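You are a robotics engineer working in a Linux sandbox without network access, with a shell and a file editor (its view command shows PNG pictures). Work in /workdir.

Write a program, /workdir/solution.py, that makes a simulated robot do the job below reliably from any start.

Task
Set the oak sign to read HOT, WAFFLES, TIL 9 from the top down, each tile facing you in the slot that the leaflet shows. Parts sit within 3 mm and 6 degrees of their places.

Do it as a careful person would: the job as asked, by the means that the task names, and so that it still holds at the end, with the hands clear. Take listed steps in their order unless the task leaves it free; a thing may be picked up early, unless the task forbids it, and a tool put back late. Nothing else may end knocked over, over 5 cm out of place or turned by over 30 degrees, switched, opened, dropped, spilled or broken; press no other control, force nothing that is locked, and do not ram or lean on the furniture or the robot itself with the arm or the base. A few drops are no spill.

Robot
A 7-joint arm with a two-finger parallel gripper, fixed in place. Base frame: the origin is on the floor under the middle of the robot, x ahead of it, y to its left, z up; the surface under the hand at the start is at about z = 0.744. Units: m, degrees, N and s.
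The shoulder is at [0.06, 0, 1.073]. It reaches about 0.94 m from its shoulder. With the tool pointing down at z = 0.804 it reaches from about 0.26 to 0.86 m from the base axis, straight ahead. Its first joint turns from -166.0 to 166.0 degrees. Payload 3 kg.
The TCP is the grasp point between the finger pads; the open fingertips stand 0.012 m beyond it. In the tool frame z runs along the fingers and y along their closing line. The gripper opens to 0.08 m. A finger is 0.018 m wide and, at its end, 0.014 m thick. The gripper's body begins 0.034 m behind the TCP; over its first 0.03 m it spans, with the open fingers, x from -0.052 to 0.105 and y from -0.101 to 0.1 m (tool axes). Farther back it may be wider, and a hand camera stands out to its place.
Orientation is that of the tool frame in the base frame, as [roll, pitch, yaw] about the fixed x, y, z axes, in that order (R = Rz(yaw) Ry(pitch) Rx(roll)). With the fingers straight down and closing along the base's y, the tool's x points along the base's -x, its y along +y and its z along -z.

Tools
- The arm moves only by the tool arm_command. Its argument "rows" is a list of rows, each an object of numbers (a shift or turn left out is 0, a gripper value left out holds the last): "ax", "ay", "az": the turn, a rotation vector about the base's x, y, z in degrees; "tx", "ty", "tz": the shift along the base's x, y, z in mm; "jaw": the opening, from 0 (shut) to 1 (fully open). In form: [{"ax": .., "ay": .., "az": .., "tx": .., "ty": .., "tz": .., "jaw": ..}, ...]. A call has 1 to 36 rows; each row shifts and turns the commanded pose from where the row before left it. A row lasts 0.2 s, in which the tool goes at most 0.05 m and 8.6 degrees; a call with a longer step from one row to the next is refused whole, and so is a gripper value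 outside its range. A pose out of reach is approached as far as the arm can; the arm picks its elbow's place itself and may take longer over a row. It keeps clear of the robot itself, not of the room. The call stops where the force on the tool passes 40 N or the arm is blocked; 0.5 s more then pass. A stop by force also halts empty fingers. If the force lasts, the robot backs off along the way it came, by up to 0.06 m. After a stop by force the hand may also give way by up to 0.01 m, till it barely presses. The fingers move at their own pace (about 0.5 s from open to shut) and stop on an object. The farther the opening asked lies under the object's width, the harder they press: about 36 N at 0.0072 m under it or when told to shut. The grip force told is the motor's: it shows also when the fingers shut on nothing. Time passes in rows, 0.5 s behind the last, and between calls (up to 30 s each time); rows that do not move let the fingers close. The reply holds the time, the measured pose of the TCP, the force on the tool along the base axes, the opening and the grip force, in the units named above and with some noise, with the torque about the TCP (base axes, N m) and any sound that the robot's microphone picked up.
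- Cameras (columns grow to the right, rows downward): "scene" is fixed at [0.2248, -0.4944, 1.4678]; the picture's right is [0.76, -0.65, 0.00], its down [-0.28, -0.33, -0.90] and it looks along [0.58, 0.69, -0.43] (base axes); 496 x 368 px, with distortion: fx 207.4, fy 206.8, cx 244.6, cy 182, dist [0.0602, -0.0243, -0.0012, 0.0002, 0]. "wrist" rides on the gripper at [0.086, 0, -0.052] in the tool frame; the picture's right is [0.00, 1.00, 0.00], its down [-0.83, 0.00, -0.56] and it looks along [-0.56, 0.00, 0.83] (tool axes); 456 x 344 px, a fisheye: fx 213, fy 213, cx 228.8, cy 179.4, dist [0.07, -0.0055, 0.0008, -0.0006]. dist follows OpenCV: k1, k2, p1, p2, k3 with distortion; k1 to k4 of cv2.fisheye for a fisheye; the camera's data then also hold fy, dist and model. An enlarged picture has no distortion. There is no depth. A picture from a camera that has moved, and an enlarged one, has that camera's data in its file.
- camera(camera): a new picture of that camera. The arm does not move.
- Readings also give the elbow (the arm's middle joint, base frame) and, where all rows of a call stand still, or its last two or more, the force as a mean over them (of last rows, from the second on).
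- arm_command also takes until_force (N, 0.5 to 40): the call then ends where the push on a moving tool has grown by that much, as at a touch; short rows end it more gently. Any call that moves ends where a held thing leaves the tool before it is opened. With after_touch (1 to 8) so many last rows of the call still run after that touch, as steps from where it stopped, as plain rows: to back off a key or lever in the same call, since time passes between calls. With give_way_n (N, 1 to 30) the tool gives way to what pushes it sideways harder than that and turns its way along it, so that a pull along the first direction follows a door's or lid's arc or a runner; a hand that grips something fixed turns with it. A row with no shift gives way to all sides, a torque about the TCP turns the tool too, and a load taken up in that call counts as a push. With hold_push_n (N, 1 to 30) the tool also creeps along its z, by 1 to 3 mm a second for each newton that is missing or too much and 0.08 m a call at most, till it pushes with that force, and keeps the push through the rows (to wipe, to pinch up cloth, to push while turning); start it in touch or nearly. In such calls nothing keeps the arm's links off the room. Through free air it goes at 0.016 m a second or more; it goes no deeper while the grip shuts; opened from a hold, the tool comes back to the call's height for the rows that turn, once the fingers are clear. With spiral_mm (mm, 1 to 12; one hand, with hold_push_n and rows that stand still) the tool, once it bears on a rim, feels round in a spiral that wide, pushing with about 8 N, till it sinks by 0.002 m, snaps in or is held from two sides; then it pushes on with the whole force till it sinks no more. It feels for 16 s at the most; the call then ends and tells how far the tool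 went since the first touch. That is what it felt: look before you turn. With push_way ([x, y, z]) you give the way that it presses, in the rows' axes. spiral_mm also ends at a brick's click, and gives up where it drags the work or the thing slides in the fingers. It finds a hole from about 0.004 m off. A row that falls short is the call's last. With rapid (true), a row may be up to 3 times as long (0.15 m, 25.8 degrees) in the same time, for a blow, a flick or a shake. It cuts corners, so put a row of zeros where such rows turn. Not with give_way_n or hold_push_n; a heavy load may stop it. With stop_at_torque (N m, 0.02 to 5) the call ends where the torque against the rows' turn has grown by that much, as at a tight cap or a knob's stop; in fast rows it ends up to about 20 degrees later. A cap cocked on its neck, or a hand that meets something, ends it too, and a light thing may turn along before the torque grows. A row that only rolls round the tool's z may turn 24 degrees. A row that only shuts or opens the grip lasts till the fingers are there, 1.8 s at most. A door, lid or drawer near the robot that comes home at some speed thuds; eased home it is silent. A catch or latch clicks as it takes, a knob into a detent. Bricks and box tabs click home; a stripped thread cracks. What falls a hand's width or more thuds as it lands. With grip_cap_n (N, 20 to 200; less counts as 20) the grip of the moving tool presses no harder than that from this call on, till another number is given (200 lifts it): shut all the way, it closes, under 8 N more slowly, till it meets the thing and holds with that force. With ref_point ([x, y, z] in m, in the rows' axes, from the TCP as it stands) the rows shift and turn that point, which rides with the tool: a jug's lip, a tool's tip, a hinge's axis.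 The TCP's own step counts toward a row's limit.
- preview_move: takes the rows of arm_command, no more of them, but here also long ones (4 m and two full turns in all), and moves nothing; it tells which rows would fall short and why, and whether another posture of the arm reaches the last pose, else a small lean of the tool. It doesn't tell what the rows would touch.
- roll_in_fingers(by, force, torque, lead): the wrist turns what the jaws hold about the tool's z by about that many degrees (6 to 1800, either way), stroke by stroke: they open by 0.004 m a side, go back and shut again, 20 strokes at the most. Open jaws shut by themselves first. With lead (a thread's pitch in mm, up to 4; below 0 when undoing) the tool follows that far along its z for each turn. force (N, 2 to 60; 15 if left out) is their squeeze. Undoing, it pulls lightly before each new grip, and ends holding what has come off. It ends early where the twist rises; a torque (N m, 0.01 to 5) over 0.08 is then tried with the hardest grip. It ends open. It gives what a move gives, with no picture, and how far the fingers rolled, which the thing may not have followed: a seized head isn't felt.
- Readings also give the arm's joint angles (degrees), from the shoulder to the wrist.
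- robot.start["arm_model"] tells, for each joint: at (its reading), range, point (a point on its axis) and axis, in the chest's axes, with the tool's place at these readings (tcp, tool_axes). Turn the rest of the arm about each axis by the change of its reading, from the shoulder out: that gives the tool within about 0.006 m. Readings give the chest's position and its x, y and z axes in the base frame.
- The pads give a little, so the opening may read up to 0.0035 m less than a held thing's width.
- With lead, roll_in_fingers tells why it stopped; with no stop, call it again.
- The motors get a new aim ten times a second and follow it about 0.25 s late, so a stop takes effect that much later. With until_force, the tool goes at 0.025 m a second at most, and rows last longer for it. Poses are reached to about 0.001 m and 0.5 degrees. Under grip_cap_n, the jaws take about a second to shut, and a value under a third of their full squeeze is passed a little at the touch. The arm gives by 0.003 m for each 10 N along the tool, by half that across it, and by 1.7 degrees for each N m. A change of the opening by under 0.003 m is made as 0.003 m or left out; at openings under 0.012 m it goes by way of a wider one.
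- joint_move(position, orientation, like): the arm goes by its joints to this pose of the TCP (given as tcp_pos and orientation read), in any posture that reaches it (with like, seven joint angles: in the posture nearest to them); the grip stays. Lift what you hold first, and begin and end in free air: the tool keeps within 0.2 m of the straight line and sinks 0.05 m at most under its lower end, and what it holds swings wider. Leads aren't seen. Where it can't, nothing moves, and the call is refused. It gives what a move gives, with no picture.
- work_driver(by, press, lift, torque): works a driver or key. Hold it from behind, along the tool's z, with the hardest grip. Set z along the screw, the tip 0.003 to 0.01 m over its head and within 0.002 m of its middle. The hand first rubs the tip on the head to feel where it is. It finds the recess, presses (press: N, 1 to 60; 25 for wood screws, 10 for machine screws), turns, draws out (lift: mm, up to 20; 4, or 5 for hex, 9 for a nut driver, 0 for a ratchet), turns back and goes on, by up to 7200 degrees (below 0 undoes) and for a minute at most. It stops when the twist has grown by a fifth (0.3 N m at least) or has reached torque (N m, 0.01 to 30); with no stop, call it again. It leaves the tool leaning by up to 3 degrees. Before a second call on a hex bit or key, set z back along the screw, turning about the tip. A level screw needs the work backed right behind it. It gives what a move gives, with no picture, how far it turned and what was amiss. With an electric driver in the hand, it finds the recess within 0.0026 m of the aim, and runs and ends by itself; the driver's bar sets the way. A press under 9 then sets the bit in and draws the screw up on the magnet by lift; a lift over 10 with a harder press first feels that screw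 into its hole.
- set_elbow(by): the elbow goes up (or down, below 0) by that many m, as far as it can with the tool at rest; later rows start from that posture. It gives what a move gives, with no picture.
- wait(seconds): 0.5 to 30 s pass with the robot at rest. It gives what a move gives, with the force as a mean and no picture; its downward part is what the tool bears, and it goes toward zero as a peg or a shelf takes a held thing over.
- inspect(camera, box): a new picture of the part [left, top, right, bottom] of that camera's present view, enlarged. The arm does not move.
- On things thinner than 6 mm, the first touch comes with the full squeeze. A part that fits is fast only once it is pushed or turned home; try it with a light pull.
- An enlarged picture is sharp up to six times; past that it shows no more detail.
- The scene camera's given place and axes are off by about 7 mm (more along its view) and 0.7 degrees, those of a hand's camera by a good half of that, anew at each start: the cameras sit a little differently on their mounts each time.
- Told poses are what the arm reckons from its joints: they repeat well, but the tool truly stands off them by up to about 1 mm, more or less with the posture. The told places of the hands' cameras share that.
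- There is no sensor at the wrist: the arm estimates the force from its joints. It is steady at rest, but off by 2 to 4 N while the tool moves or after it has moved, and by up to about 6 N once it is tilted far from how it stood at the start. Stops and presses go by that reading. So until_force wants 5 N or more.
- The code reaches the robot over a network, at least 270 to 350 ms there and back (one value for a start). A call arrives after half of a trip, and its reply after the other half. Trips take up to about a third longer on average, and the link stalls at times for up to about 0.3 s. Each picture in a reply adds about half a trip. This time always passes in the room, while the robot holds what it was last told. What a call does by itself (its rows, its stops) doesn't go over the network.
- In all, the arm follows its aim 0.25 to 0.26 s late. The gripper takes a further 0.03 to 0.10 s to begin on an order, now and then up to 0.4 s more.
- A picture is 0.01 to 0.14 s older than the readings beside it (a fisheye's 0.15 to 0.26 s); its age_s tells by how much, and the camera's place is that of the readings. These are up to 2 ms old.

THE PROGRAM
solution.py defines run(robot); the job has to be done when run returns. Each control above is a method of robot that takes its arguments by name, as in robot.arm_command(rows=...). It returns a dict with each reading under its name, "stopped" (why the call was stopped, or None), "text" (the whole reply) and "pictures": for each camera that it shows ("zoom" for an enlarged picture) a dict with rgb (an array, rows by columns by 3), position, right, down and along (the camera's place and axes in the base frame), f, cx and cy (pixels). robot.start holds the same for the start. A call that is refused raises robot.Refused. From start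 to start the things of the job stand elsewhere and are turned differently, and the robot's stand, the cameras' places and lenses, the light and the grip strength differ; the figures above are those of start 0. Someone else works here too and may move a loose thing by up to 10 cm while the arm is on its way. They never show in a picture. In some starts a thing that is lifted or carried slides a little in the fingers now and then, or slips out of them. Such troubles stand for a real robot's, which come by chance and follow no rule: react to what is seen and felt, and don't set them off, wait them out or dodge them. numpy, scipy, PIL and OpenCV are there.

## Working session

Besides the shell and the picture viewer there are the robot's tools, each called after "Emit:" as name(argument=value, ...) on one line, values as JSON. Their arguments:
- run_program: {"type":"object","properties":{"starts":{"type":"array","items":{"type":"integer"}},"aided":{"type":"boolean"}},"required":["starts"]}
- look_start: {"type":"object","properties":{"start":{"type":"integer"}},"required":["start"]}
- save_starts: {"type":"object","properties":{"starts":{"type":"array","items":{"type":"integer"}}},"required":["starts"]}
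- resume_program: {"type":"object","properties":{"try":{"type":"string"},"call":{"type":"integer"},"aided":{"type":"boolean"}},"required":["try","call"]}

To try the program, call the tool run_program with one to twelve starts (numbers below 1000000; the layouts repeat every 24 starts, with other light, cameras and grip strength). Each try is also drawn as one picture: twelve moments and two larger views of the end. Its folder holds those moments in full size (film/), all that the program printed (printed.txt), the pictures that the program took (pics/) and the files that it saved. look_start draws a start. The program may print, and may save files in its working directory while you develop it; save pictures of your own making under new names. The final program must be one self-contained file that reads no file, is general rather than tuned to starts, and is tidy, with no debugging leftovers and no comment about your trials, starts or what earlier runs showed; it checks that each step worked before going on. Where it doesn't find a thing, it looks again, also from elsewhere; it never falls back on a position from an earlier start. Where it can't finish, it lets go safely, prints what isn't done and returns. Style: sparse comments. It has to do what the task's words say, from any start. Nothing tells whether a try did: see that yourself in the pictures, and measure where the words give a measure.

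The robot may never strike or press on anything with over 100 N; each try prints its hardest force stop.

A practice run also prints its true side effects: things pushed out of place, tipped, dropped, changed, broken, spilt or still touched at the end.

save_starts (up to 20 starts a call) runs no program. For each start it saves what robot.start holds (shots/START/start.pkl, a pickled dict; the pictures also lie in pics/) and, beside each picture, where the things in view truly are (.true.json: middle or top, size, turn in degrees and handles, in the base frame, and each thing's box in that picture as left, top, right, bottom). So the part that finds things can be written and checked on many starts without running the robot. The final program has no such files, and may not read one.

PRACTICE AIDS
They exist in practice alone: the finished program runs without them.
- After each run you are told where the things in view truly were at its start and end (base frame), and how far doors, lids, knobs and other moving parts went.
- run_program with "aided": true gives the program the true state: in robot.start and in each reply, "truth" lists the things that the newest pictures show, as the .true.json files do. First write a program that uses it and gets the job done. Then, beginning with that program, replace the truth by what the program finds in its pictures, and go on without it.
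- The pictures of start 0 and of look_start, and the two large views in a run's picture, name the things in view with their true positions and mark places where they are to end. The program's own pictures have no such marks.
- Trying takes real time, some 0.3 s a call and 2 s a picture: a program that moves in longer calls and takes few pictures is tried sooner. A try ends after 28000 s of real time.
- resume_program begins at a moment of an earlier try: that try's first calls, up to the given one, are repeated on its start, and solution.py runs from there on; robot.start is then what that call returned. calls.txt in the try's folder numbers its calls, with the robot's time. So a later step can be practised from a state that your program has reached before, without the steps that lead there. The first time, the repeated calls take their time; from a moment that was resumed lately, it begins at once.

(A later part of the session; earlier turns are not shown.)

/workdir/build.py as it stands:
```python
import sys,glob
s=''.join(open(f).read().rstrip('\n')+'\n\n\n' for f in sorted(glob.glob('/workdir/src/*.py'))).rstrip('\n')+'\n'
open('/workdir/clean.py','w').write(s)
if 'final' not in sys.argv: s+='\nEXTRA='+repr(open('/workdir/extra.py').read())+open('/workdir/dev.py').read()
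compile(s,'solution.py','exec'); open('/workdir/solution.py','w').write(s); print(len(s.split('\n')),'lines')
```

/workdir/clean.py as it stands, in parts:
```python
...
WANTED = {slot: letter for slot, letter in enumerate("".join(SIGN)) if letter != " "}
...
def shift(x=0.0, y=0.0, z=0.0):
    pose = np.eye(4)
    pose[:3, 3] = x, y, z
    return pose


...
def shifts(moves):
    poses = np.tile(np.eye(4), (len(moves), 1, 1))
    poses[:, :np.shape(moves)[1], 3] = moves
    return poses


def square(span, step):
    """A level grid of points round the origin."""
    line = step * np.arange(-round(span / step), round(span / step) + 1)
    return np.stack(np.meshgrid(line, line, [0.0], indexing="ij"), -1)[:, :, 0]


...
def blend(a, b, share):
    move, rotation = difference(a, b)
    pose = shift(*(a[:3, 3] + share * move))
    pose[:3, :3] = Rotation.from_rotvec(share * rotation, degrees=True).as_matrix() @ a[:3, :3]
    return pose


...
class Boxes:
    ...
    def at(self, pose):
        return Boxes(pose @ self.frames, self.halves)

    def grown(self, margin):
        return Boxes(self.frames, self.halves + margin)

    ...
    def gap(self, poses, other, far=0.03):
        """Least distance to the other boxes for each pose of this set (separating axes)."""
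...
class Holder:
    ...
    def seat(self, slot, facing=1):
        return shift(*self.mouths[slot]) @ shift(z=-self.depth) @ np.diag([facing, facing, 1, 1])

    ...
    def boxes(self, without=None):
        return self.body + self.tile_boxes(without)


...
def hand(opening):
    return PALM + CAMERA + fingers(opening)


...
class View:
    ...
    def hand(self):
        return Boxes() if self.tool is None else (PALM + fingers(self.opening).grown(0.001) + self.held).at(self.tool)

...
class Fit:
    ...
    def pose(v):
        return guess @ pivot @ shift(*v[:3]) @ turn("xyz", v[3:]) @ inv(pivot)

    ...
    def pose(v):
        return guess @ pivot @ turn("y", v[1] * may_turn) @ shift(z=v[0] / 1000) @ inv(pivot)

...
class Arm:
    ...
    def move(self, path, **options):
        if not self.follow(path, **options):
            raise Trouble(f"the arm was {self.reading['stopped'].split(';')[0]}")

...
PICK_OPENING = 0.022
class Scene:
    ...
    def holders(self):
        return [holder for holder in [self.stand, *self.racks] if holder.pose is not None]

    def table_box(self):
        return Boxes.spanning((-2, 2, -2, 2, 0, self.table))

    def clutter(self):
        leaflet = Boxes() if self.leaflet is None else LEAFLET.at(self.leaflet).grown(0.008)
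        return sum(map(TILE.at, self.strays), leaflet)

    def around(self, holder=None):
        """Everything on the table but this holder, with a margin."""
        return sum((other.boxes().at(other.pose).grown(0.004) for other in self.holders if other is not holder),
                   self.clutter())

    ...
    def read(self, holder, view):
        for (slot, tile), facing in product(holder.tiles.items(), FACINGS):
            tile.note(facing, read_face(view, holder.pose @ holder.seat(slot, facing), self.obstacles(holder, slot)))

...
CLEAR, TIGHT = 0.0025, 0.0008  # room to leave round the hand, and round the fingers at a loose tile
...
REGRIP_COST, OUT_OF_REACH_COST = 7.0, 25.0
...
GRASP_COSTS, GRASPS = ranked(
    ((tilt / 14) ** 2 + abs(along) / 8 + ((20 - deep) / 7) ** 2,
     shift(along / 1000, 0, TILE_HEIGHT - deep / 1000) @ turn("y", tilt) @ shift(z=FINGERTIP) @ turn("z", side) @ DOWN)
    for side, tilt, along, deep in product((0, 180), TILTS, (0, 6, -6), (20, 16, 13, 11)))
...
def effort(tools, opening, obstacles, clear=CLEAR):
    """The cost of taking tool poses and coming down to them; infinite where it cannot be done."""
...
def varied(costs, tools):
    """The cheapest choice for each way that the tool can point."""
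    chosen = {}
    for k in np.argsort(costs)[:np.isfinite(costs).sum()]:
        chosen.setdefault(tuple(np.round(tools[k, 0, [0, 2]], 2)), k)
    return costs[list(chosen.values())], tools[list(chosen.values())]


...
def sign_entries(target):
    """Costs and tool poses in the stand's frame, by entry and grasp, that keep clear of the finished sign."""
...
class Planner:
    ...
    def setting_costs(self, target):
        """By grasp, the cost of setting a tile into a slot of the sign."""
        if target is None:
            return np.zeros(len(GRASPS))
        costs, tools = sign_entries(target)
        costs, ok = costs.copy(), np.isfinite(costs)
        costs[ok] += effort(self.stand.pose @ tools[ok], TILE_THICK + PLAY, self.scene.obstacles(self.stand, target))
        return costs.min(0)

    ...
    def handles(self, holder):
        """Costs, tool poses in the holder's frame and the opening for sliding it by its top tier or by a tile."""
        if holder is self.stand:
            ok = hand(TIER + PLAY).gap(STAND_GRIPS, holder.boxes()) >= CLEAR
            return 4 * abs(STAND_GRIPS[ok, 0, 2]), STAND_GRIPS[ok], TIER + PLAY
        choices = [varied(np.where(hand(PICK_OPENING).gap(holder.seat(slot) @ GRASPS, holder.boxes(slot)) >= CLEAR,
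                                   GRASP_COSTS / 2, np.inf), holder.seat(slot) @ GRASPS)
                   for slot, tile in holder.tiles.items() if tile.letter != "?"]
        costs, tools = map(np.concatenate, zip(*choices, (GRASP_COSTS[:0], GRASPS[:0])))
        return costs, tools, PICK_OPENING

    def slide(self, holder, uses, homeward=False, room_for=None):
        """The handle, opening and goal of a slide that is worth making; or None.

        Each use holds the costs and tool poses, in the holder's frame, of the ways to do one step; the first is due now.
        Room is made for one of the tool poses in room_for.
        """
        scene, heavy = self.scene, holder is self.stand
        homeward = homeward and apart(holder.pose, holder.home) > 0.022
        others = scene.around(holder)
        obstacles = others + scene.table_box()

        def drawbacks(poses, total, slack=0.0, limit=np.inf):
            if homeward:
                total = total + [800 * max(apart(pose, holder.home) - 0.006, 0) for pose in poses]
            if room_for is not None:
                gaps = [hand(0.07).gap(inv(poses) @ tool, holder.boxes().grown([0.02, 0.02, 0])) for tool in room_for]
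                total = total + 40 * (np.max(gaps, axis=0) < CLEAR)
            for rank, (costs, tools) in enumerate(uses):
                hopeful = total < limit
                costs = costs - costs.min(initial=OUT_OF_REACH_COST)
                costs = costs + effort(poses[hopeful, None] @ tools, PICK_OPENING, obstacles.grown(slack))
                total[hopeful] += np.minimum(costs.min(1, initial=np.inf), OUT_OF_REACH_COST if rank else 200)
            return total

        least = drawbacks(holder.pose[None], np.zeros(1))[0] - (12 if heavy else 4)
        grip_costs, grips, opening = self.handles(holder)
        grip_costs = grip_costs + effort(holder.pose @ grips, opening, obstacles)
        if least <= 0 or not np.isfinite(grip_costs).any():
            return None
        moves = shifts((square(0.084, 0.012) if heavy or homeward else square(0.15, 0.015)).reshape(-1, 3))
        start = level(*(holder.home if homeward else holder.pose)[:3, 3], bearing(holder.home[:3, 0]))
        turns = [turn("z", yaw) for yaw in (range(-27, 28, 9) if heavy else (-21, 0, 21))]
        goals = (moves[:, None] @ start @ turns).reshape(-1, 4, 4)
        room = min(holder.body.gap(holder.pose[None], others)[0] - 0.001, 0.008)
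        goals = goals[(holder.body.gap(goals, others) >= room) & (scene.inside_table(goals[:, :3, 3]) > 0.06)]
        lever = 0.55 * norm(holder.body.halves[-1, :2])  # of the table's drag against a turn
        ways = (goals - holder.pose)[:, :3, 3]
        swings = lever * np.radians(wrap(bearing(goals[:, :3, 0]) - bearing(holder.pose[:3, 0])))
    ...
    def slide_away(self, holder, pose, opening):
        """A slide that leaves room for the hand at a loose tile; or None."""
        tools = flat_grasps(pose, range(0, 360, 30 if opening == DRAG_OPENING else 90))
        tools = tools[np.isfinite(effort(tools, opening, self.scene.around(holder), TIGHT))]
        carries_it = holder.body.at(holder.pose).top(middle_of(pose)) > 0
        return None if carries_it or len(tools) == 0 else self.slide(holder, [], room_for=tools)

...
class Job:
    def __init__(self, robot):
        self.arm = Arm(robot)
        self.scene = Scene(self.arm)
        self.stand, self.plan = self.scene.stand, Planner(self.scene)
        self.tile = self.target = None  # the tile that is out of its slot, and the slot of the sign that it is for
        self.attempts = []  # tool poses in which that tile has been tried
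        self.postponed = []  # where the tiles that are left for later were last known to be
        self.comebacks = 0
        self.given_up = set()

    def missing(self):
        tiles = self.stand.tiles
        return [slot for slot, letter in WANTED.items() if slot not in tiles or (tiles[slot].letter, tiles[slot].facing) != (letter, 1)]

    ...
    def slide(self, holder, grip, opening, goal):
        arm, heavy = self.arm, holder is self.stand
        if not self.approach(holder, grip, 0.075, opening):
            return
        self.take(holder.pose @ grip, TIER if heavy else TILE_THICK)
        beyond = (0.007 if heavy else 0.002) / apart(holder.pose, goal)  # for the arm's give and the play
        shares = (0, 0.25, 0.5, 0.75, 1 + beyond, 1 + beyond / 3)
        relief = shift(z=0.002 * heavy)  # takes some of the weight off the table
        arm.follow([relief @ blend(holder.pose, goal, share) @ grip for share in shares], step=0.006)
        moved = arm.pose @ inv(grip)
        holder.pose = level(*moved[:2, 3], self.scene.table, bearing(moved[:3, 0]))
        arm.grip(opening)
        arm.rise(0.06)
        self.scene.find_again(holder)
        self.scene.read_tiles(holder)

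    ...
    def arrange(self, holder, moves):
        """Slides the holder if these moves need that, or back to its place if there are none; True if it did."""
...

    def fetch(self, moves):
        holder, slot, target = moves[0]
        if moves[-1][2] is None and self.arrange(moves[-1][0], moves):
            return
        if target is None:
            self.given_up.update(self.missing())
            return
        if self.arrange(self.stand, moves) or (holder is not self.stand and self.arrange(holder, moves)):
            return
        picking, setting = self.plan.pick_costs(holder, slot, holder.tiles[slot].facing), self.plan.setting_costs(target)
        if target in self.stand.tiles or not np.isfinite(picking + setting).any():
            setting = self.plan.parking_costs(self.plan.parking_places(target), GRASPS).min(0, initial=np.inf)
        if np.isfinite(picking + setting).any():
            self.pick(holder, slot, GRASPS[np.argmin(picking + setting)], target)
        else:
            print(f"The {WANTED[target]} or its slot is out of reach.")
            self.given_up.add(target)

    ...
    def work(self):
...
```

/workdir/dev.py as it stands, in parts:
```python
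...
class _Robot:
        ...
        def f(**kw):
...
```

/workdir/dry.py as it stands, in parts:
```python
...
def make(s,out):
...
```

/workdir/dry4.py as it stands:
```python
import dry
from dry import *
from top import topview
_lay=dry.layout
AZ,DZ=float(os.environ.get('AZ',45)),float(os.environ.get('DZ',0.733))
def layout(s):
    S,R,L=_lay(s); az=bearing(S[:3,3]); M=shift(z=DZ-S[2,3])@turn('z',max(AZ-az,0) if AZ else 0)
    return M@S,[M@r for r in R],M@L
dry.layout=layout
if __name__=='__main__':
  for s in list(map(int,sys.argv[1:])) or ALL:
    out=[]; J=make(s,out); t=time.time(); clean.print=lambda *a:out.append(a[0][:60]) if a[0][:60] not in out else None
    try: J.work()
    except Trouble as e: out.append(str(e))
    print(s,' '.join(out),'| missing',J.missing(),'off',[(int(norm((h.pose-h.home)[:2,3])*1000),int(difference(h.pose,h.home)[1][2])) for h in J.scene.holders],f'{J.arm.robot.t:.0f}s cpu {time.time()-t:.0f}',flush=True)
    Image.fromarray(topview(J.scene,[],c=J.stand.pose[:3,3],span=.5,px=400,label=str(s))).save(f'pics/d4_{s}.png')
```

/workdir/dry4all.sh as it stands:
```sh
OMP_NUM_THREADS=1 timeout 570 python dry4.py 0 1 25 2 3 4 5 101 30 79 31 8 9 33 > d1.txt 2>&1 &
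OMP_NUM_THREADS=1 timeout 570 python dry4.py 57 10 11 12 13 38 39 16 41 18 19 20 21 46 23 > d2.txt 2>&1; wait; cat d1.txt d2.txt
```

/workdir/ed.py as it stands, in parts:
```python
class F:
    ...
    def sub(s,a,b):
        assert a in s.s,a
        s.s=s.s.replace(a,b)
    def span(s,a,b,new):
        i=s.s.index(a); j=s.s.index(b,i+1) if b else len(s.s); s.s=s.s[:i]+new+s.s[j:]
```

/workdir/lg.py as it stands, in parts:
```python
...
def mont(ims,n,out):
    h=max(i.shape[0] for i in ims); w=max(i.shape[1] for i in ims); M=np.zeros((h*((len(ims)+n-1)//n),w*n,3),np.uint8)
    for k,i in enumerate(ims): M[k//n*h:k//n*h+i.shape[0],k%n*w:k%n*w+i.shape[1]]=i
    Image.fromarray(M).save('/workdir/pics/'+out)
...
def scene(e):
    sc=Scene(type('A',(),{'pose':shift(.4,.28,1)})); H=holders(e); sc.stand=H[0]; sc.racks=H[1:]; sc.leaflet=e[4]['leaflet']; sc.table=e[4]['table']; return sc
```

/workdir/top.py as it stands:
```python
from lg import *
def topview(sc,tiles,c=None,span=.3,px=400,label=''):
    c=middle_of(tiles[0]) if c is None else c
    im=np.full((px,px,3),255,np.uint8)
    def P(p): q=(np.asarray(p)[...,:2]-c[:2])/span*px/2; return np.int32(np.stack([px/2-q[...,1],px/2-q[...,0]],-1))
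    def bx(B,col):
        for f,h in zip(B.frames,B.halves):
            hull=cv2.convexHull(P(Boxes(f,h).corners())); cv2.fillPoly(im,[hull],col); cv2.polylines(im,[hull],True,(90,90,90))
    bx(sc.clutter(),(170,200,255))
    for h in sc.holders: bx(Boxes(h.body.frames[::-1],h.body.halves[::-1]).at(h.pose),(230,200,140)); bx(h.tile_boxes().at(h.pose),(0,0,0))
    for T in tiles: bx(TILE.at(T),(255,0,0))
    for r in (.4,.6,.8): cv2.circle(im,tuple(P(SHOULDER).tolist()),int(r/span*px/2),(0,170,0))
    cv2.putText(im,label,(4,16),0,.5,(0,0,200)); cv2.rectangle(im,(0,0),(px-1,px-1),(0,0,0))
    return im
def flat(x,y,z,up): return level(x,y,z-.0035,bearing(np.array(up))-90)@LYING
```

View /workdir/pics/a.png

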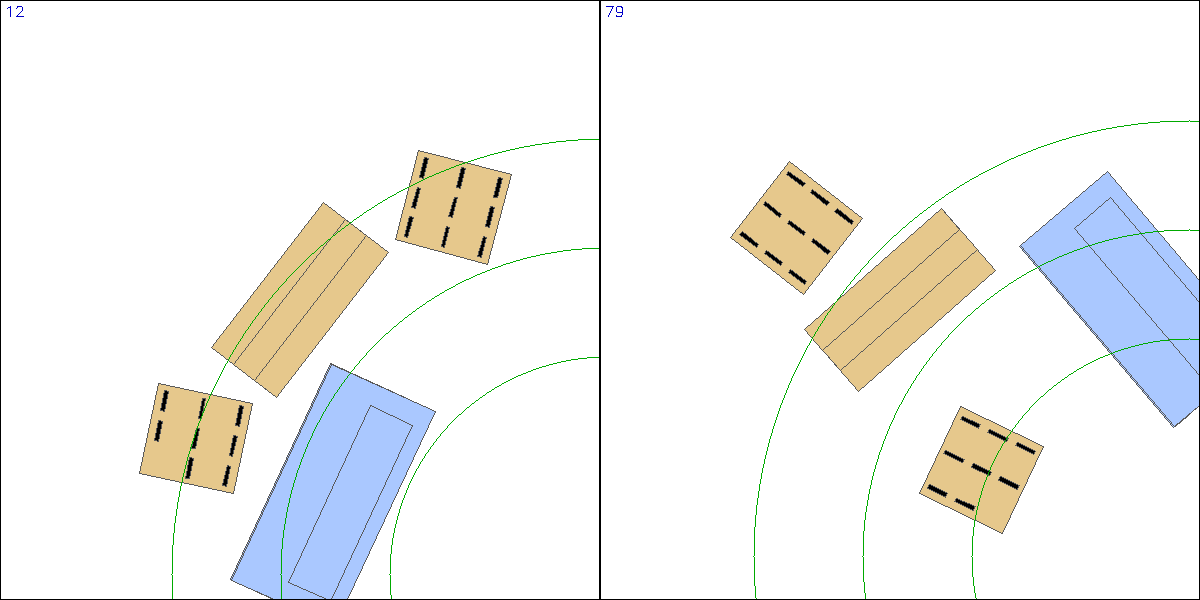

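```bash
cd /workdir && cp -r src src_bak24 && cat ed.py && cat > e1.py <<'E'
from ed import *
with F('e') as f:
    f.sub('''    def slide(self, holder, uses, homeward=False, room_for=None):
        """The handle, opening and goal of a slide that is worth making; or None.

        Each use holds the costs and tool poses, in the holder's frame, of the ways to do one step; the first is due now.
        Room is made for one of the tool poses in room_for.
        """''','''    def slide(self, holder, uses, homeward=False, room_for=(), ignoring=None):
        """The handle, opening and goal of a slide that is worth making; or None.

        Each use holds the costs and tool poses, in the holder's frame, of the ways to do one step; the first is due now.
        Room is made for one of the shapes in room_for.
        """''')
    f.sub("others = scene.around(holder)\n        obstacles = others","others = scene.around(holder, ignoring)\n        obstacles = others")
    f.sub('''            if room_for is not None:
                gaps = [hand(0.07).gap(inv(poses) @ tool, holder.boxes().grown([0.02, 0.02, 0])) for tool in room_for]
                total = total + 40 * (np.max(gaps, axis=0) < CLEAR)''','''            if room_for:
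                gaps = [shape.gap(inv(poses), holder.boxes().grown([0.02, 0.02, 0])) for shape in room_for]
                total = total + 40 * (np.max(gaps, axis=0) < CLEAR)''')
    f.sub("moves = shifts((square(0.084, 0.012) if heavy or homeward else square(0.15, 0.015)).reshape(-1, 3))",
          "short = homeward or heavy and not room_for\n        moves = shifts((square(0.084, 0.012) if short else square(0.15, 0.015)).reshape(-1, 3))")
    f.span('''        return None if carries_it or len(tools) == 0''',None,'''        shapes = [hand(0.07).at(tool) for tool in tools]
        return self.slide(holder, [], room_for=shapes) if shapes and not carries_it else None

    def uses(self, holder, moves):
        if holder is self.stand:
            entries = [sign_entries(target) for _, _, target in moves if target is not None]
            return [varied((costs + GRASP_COSTS).ravel(), tools.reshape(-1, 4, 4)) for costs, tools in entries]
        uses = []
        for slot, target in (move[1:] for move in moves if move[0] is holder):
            tools = holder.seat(slot, holder.tiles[slot].facing) @ GRASPS
            ok = hand(PICK_OPENING).gap(tools, holder.boxes(slot)) >= CLEAR
            uses.append(varied(np.where(ok, GRASP_COSTS + np.minimum(self.setting_costs(target), REGRIP_COST), np.inf), tools))
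        return uses

    def slide_for(self, holder, moves, ignoring=None):
        """A slide that the moves need. A holder goes back when it is done with, a rack before its last handle is taken."""
        uses = self.uses(holder, moves)
        homeward = not uses
        if len(uses) == 1 and holder is not self.stand:
            staying = [holder.seat(slot) for slot in holder.tiles if not any(move[:2] == (holder, slot) for move in moves)]
            handles = holder.home @ np.reshape(staying, (-1, 1, 4, 4)) @ GRASPS[:2]
            homeward = not np.isfinite(effort(handles, PICK_OPENING, self.scene.around(holder))).any()
        return self.slide(holder, uses, homeward, ignoring=ignoring)

    def slide_aside(self, other, holder, moves):
        """A slide that takes another holder out of the way of the slide that this one needs; or None."""
        needed = self.slide_for(holder, moves, ignoring=other)
        if needed is None:
            return None
        way = holder.body.at(blend(holder.pose, needed[2], 0.5)) + holder.body.at(needed[2])
        return self.slide(other, self.uses(other, moves), room_for=[way])

''')
with F('d') as f:
    f.sub('''    def around(self, holder=None):
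        """Everything on the table but this holder, with a margin."""
        return sum((other.boxes().at(other.pose).grown(0.004) for other in self.holders if other is not holder),
                   self.clutter())''','''    def around(self, *holders):
        """Everything on the table but these holders, with a margin."""
        return sum((other.boxes().at(other.pose).grown(0.004) for other in self.holders if other not in holders),
                   self.clutter())''')
with F('f') as f:
    f.span('''        if holder is self.stand:
            slide = self.plan.stand_slide''','''    def fetch''','''        slide = self.plan.slide_for(holder, moves)
        if slide:
            self.slide(holder, *slide)
        return slide is not None

    def clear_way(self, holder, moves):
        """Slides aside what keeps the holder from coming within reach; True if it did."""
        for other in self.scene.holders[::-1]:
            slide = other is not holder and self.clearings < 5 and self.plan.slide_aside(other, holder, moves)
            if slide:
                self.clearings += 1
                self.slide(other, *slide)
                self.arrange(holder, moves)
                return True
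        return False

''')
    f.sub('''        if target is None:
            self.given_up.update(self.missing())
            return''','''        if target is None:
            if not self.clear_way(holder, moves):
                self.given_up.update(self.missing())
            return''')
    f.sub('''        else:
            print(f"The {WANTED[target]} or''','''        elif not self.clear_way(self.stand if np.isfinite(picking).any() else holder, moves):
            print(f"The {WANTED[target]} or''')
    f.sub("self.comebacks = 0\n","self.comebacks = self.clearings = 0\n")
    f.sub("shift(z=0.002 * heavy)","shift(z=0.004 * heavy)")
E
python e1.py && python build.py && (python dry4.py 12 & AZ=0 python dry4.py 79; wait)
```

```text
class F:
    def __init__(s,n): import glob; s.n=glob.glob(f'/workdir/src/{n}*')[0] if '.' not in n else n
    def __enter__(s): s.s=open(s.n).read(); return s
    def __exit__(s,t,*a):
        if t is None: open(s.n,'w').write(s.s)
    def sub(s,a,b):
        assert a in s.s,a
        s.s=s.s.replace(a,b)
    def span(s,a,b,new):
        i=s.s.index(a); j=s.s.index(b,i+1) if b else len(s.s); s.s=s.s[:i]+new+s.s[j:]
2093 lines
79 [S:109/9] [1:175/0] [1:42/0] H O T A F L E F S W L [1:189/0] [1:35/0] I-23 (park rack0) I 9 T [S:112/-9] | missing [] off [(2, 0), (0, 0), (0, 0)] 445s cpu 24
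12 [S:43/-27] T-16 O H L W F A S E F [2:60/-21] [1:202/-0] [S:91/1] 9+16 (park rack3) 9 T [1:120/-0] L I [S:124/27] [1:307/-0] [1:34/-0] | missing [] off [(2, 0), (0, 0), (60, 21)] 483s cpu 26
```

```bash
cd /workdir && cat > t21.py <<'E'
from dry4 import *
s=int(sys.argv[1]); out=[]; J=make(s,out); ims=[]; sl=J.slide
def slide(*a): sl(*a); ims.append(topview(J.scene,[],c=J.stand.home[:3,3],span=.6,px=400,label=' '.join(out[-2:])))
J.slide=slide; J.work(); mont(ims,4,'a.png')
sc=J.scene; pl=J.plan
for h in sc.racks:
    c,g,o=pl.handles(h); ob=sc.around(h)+sc.table_box()
    print({k:t.letter for k,t in h.tiles.items()},np.isfinite(effort(h.pose@g,o,ob)).astype(int),np.isfinite(effort(h.home@g,o,ob)).astype(int),h.body.gap(np.array([blend(h.pose,h.home,k) for k in (0,.25,.5,.75,1)]),sc.around(h))*1e3)
E
python t21.py 12
```

```text
{8: 'M'} [1 0 0 1 0 1 0 1 0 1 0 0 0 0 0 0 0 0] [1 0 0 1 0 1 0 1 0 1 0 0 0 0 0 0 0 0] [22.12 22.28 22.45 22.61 22.78]
{1: 'P', 6: '6'} [0 0 0 0 0 0 0 0 0 0 0 0 0 0 0 0 0 0 1 0 0 1 0 0 0 0 0 0 0 0 0 0 0 0 0 0] [1 1 1 1 1 0 1 1 1 0 0 1 0 0 0 1 0 0 0 0 0 0 0 0 0 0 0 0 0 0 0 0 0 0 0 0] [11.86 23.74 23.64 25.13 29.85]
```

View /workdir/pics/a.png

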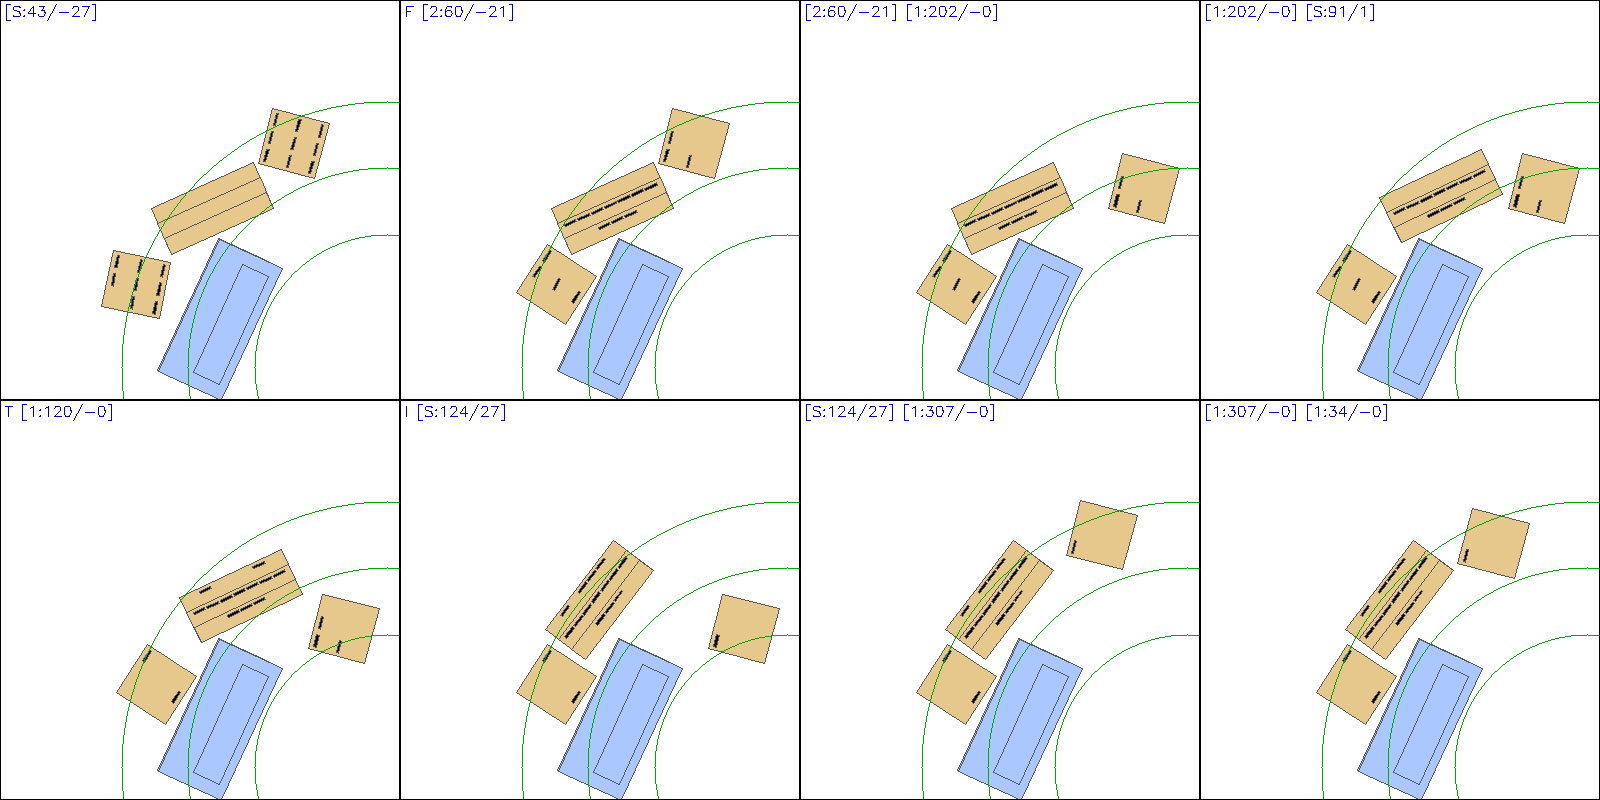

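```bash
cd /workdir && cat > e1.py <<'E'
from ed import *
with F('e') as f:
    f.sub('''            handles = holder.home @ np.reshape(staying, (-1, 1, 4, 4)) @ GRASPS[:2]
            homeward = not np.isfinite(effort(handles, PICK_OPENING, self.scene.around(holder))).any()''',
'''            handles = np.array([pose @ np.reshape(staying, (-1, 1, 4, 4)) @ GRASPS[:2] for pose in (holder.pose, holder.home)])
            homeward = not np.isfinite(effort(handles, PICK_OPENING, self.scene.around(holder)).max(0)).any()''')
E
python e1.py && python build.py && sh dry4all.sh | cut -c1-260
```

```text
2093 lines
0 [1:127/0] H T O L F A W E F S L [1:128/0] I 9 T | missing [] off [(0, 0), (0, 0), (0, 0)] 377s cpu 13
1 H O T A E F F L S W I L T 9 | missing [] off [(0, 0), (0, 0), (0, 0)] 293s cpu 8
25 H O T A E F F L S W I L T 9 | missing [] off [(0, 0), (0, 0), (0, 0)] 287s cpu 7
2 [1:106/0] H T O L F A E F W S L [1:107/0] I 9 T | missing [] off [(0, 0), (0, 0), (0, 0)] 394s cpu 10
3 [S:60/-0] [2:21/-21] T H O L W F A S E F 9 T L I [2:22/21] [S:62/0] | missing [] off [(2, 0), (0, 0), (0, 0)] 347s cpu 14
4 [S:61/0] O [1:109/0] H T A E F F L S W L I T 9 [1:110/-0] [S:64/0] | missing [] off [(2, 0), (0, 0), (0, 0)] 350s cpu 14
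5 [1:109/0] H O T A E F F L S W I L T 9 [1:110/0] | missing [] off [(0, 0), (0, 0), (0, 0)] 348s cpu 9
101 [S:111/-0] [2:129/0] T O H W S L F A E F 9 T L I [2:130/0] [S:113/0] | missing [] off [(2, 0), (0, 0), (0, 0)] 391s cpu 15
30 [S:65/0] [2:96/0] T [1:75/-0] H O L W F S A E F [2:60/-21] 9 L [2:133/21] T [1:76/-0] I [S:67/0] | missing [] off [(2, 0), (0, 0), (11, 0)] 413s cpu 18
79 The H or its slot is out of reach. O T The A or its slot is out of reach. The F or its slot is out of reach. The L or its slot is out of reach. The E or its slot is out of reach. S W The I or its slot is out of reach. 9 T | missing [2, 8, 9, 10, 11, 12, 16,
31 H O T A E F S+16 F W L I L T 9 | missing [] off [(0, 0), (0, 0), (0, 0)] 298s cpu 8
8 [1:67/0] H T O L F W-16 A F E S L [1:68/0] I 9 T | missing [] off [(0, 0), (0, 0), (0, 0)] 351s cpu 11
9 O H T A E F F S L W I L T 9 | missing [] off [(0, 0), (0, 0), (0, 0)] 317s cpu 8
33 [S:103/0] [1:75/0] H T O L W F S A E F L 9 I T [1:76/0] [S:106/-0] | missing [] off [(2, 0), (0, 0), (0, 0)] 421s cpu 13
57 [1:54/-0] H O T A E F F L S W I L T 9 [1:55/-0] | missing [] off [(0, 0), (0, 0), (0, 0)] 346s cpu 13
10 [S:36/-0] T H [2:105/-0] O L W F S+16 A E F 9 L T I [2:106/0] [S:38/-0] | missing [] off [(2, 0), (0, 0), (0, 0)] 421s cpu 10
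11 [1:81/-0] H [2:47/-0] T O L W F S F A E L 9 [1:81/-0] I T [2:48/-0] | missing [] off [(0, 0), (0, 0), (0, 0)] 416s cpu 12
12 [S:43/-27] T-16 O H L W F A S E F [2:60/-21] [1:202/-0] [S:91/1] 9+16 (park rack3) 9 [2:61/21] T [1:120/-0] L I [S:124/27] [1:307/0] [1:34/0] | missing [] off [(2, 0), (0, 0), (0, 0)] 497s cpu 19
13 O T H S F E A W F L T I 9 L | missing [] off [(0, 0), (0, 0), (0, 0)] 298s cpu 7
38 [S:103/-0] [2:47/0] T [1:81/-0] H O L F W A E S F 9 L T [1:81/0] I [2:48/0] [S:106/0] | missing [] off [(2, 0), (0, 0), (0, 0)] 400s cpu 16
39 T O H W (park rack0) S L W-23 F F E A 9 T L I | missing [] off [(0, 0), (0, 0), (0, 0)] 366s cpu 9
16 [S:48/-27] [2:62/-21] T [1:47/0] H O L W S+23 F F E A 9 L [2:62/21] T [1:48/0] I [S:50/28] | missing [] off [(1, 0), (0, 0), (0, 0)] 422s cpu 14
41 [S:68/-0] [2:95/-0] T [1:75/-0] H O L W F A S E F 9 L T I [2:96/0] [1:76/0] [S:70/0] | missing [] off [(2, 0), (0, 0), (0, 0)] 416s cpu 15
18 [S:38/-18] [S:36/-8] [2:87/-0] T [1:91/-0] H O L F W A S+16 E F 9 L T I [2:88/0] [1:92/0] [S:53/27] | missing [] off [(13, 0), (0, 0), (0, 0)] 437s cpu 14
19 [1:101/-0] H [2:54/-0] T O L F W-16 A E F S L 9 [1:101/-0] I T [2:55/0] | missing [] off [(0, 0), (0, 0), (0, 0)] 381s cpu 13
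20 T H O L W F A S E F 9 L T I | missing [] off [(0, 0), (0, 0), (0, 0)] 348s cpu 7
21 [1:90/0] H O T A F E L F S W L I T 9 [1:91/-0] | missing [] off [(0, 0), (0, 0), (0, 0)] 322s cpu 9
46 [S:97/0] [2:45/-0] T O H W L S F F A E 9 T L I [2:46/0] [S:99/0] | missing [] off [(2, 0), (0, 0), (0, 0)] 535s cpu 14
23 [S:111/0] T H [2:54/0] O L W F S A E F 9 L T I [2:55/0] [S:113/0] | missing [] off [(2, 0), (0, 0), (0, 0)] 418s cpu 12
```

```bash
cd /workdir && cat > t22.py <<'E'
import glob,re,numpy as np
for f in sorted(glob.glob('runs/0[12]*/out.txt')):
    if int(f[5:8])<16: continue
    L=open(f).read().split('\n')
    for i,l in enumerate(L):
        if 'AGAIN' in l and not any('SLIDE' in x for x in L[i:i+14]): print(f[5:-8],l[:130])
E
python t22.py
```

```text
016_start23 [127] find_again AGAIN stand (760.8,-13.4,744.7,3.6) home (816.8,-24.8,745.0,4.7) 2.0s
016_start23 [290] find_again AGAIN stand (764.2,-32.5,744.7,10.3) home (860.5,-21.7,744.7,4.7) 2.0s
018_start18 [788] find_again AGAIN stand (689.0,437.0,744.4,14.0) home (706.3,460.8,744.8,21.1) 1.3s
022_start4 [300] find_again AGAIN stand (332.5,597.8,732.2,-127.5) home (359.5,631.7,732.7,-127.6) 2.4s
022_start4 [305] find_again AGAIN stand (359.2,632.5,732.5,-127.5) home (332.6,597.5,732.1,-127.6) 0.9s
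022_start4 [309] find_again AGAIN stand (359.4,632.1,732.6,-127.5) home (359.3,632.1,731.8,-127.5) 1.0s
023_start1010 [50] find_again AGAIN stand (587.9,-210.4,730.6,-99.8) home (671.1,-229.1,731.1,-98.5) 0.9s
023_start1010 [362] find_again AGAIN stand (605.7,-211.9,731.0,-99.7) home (587.9,-210.4,730.6,-99.8) 1.2s
```

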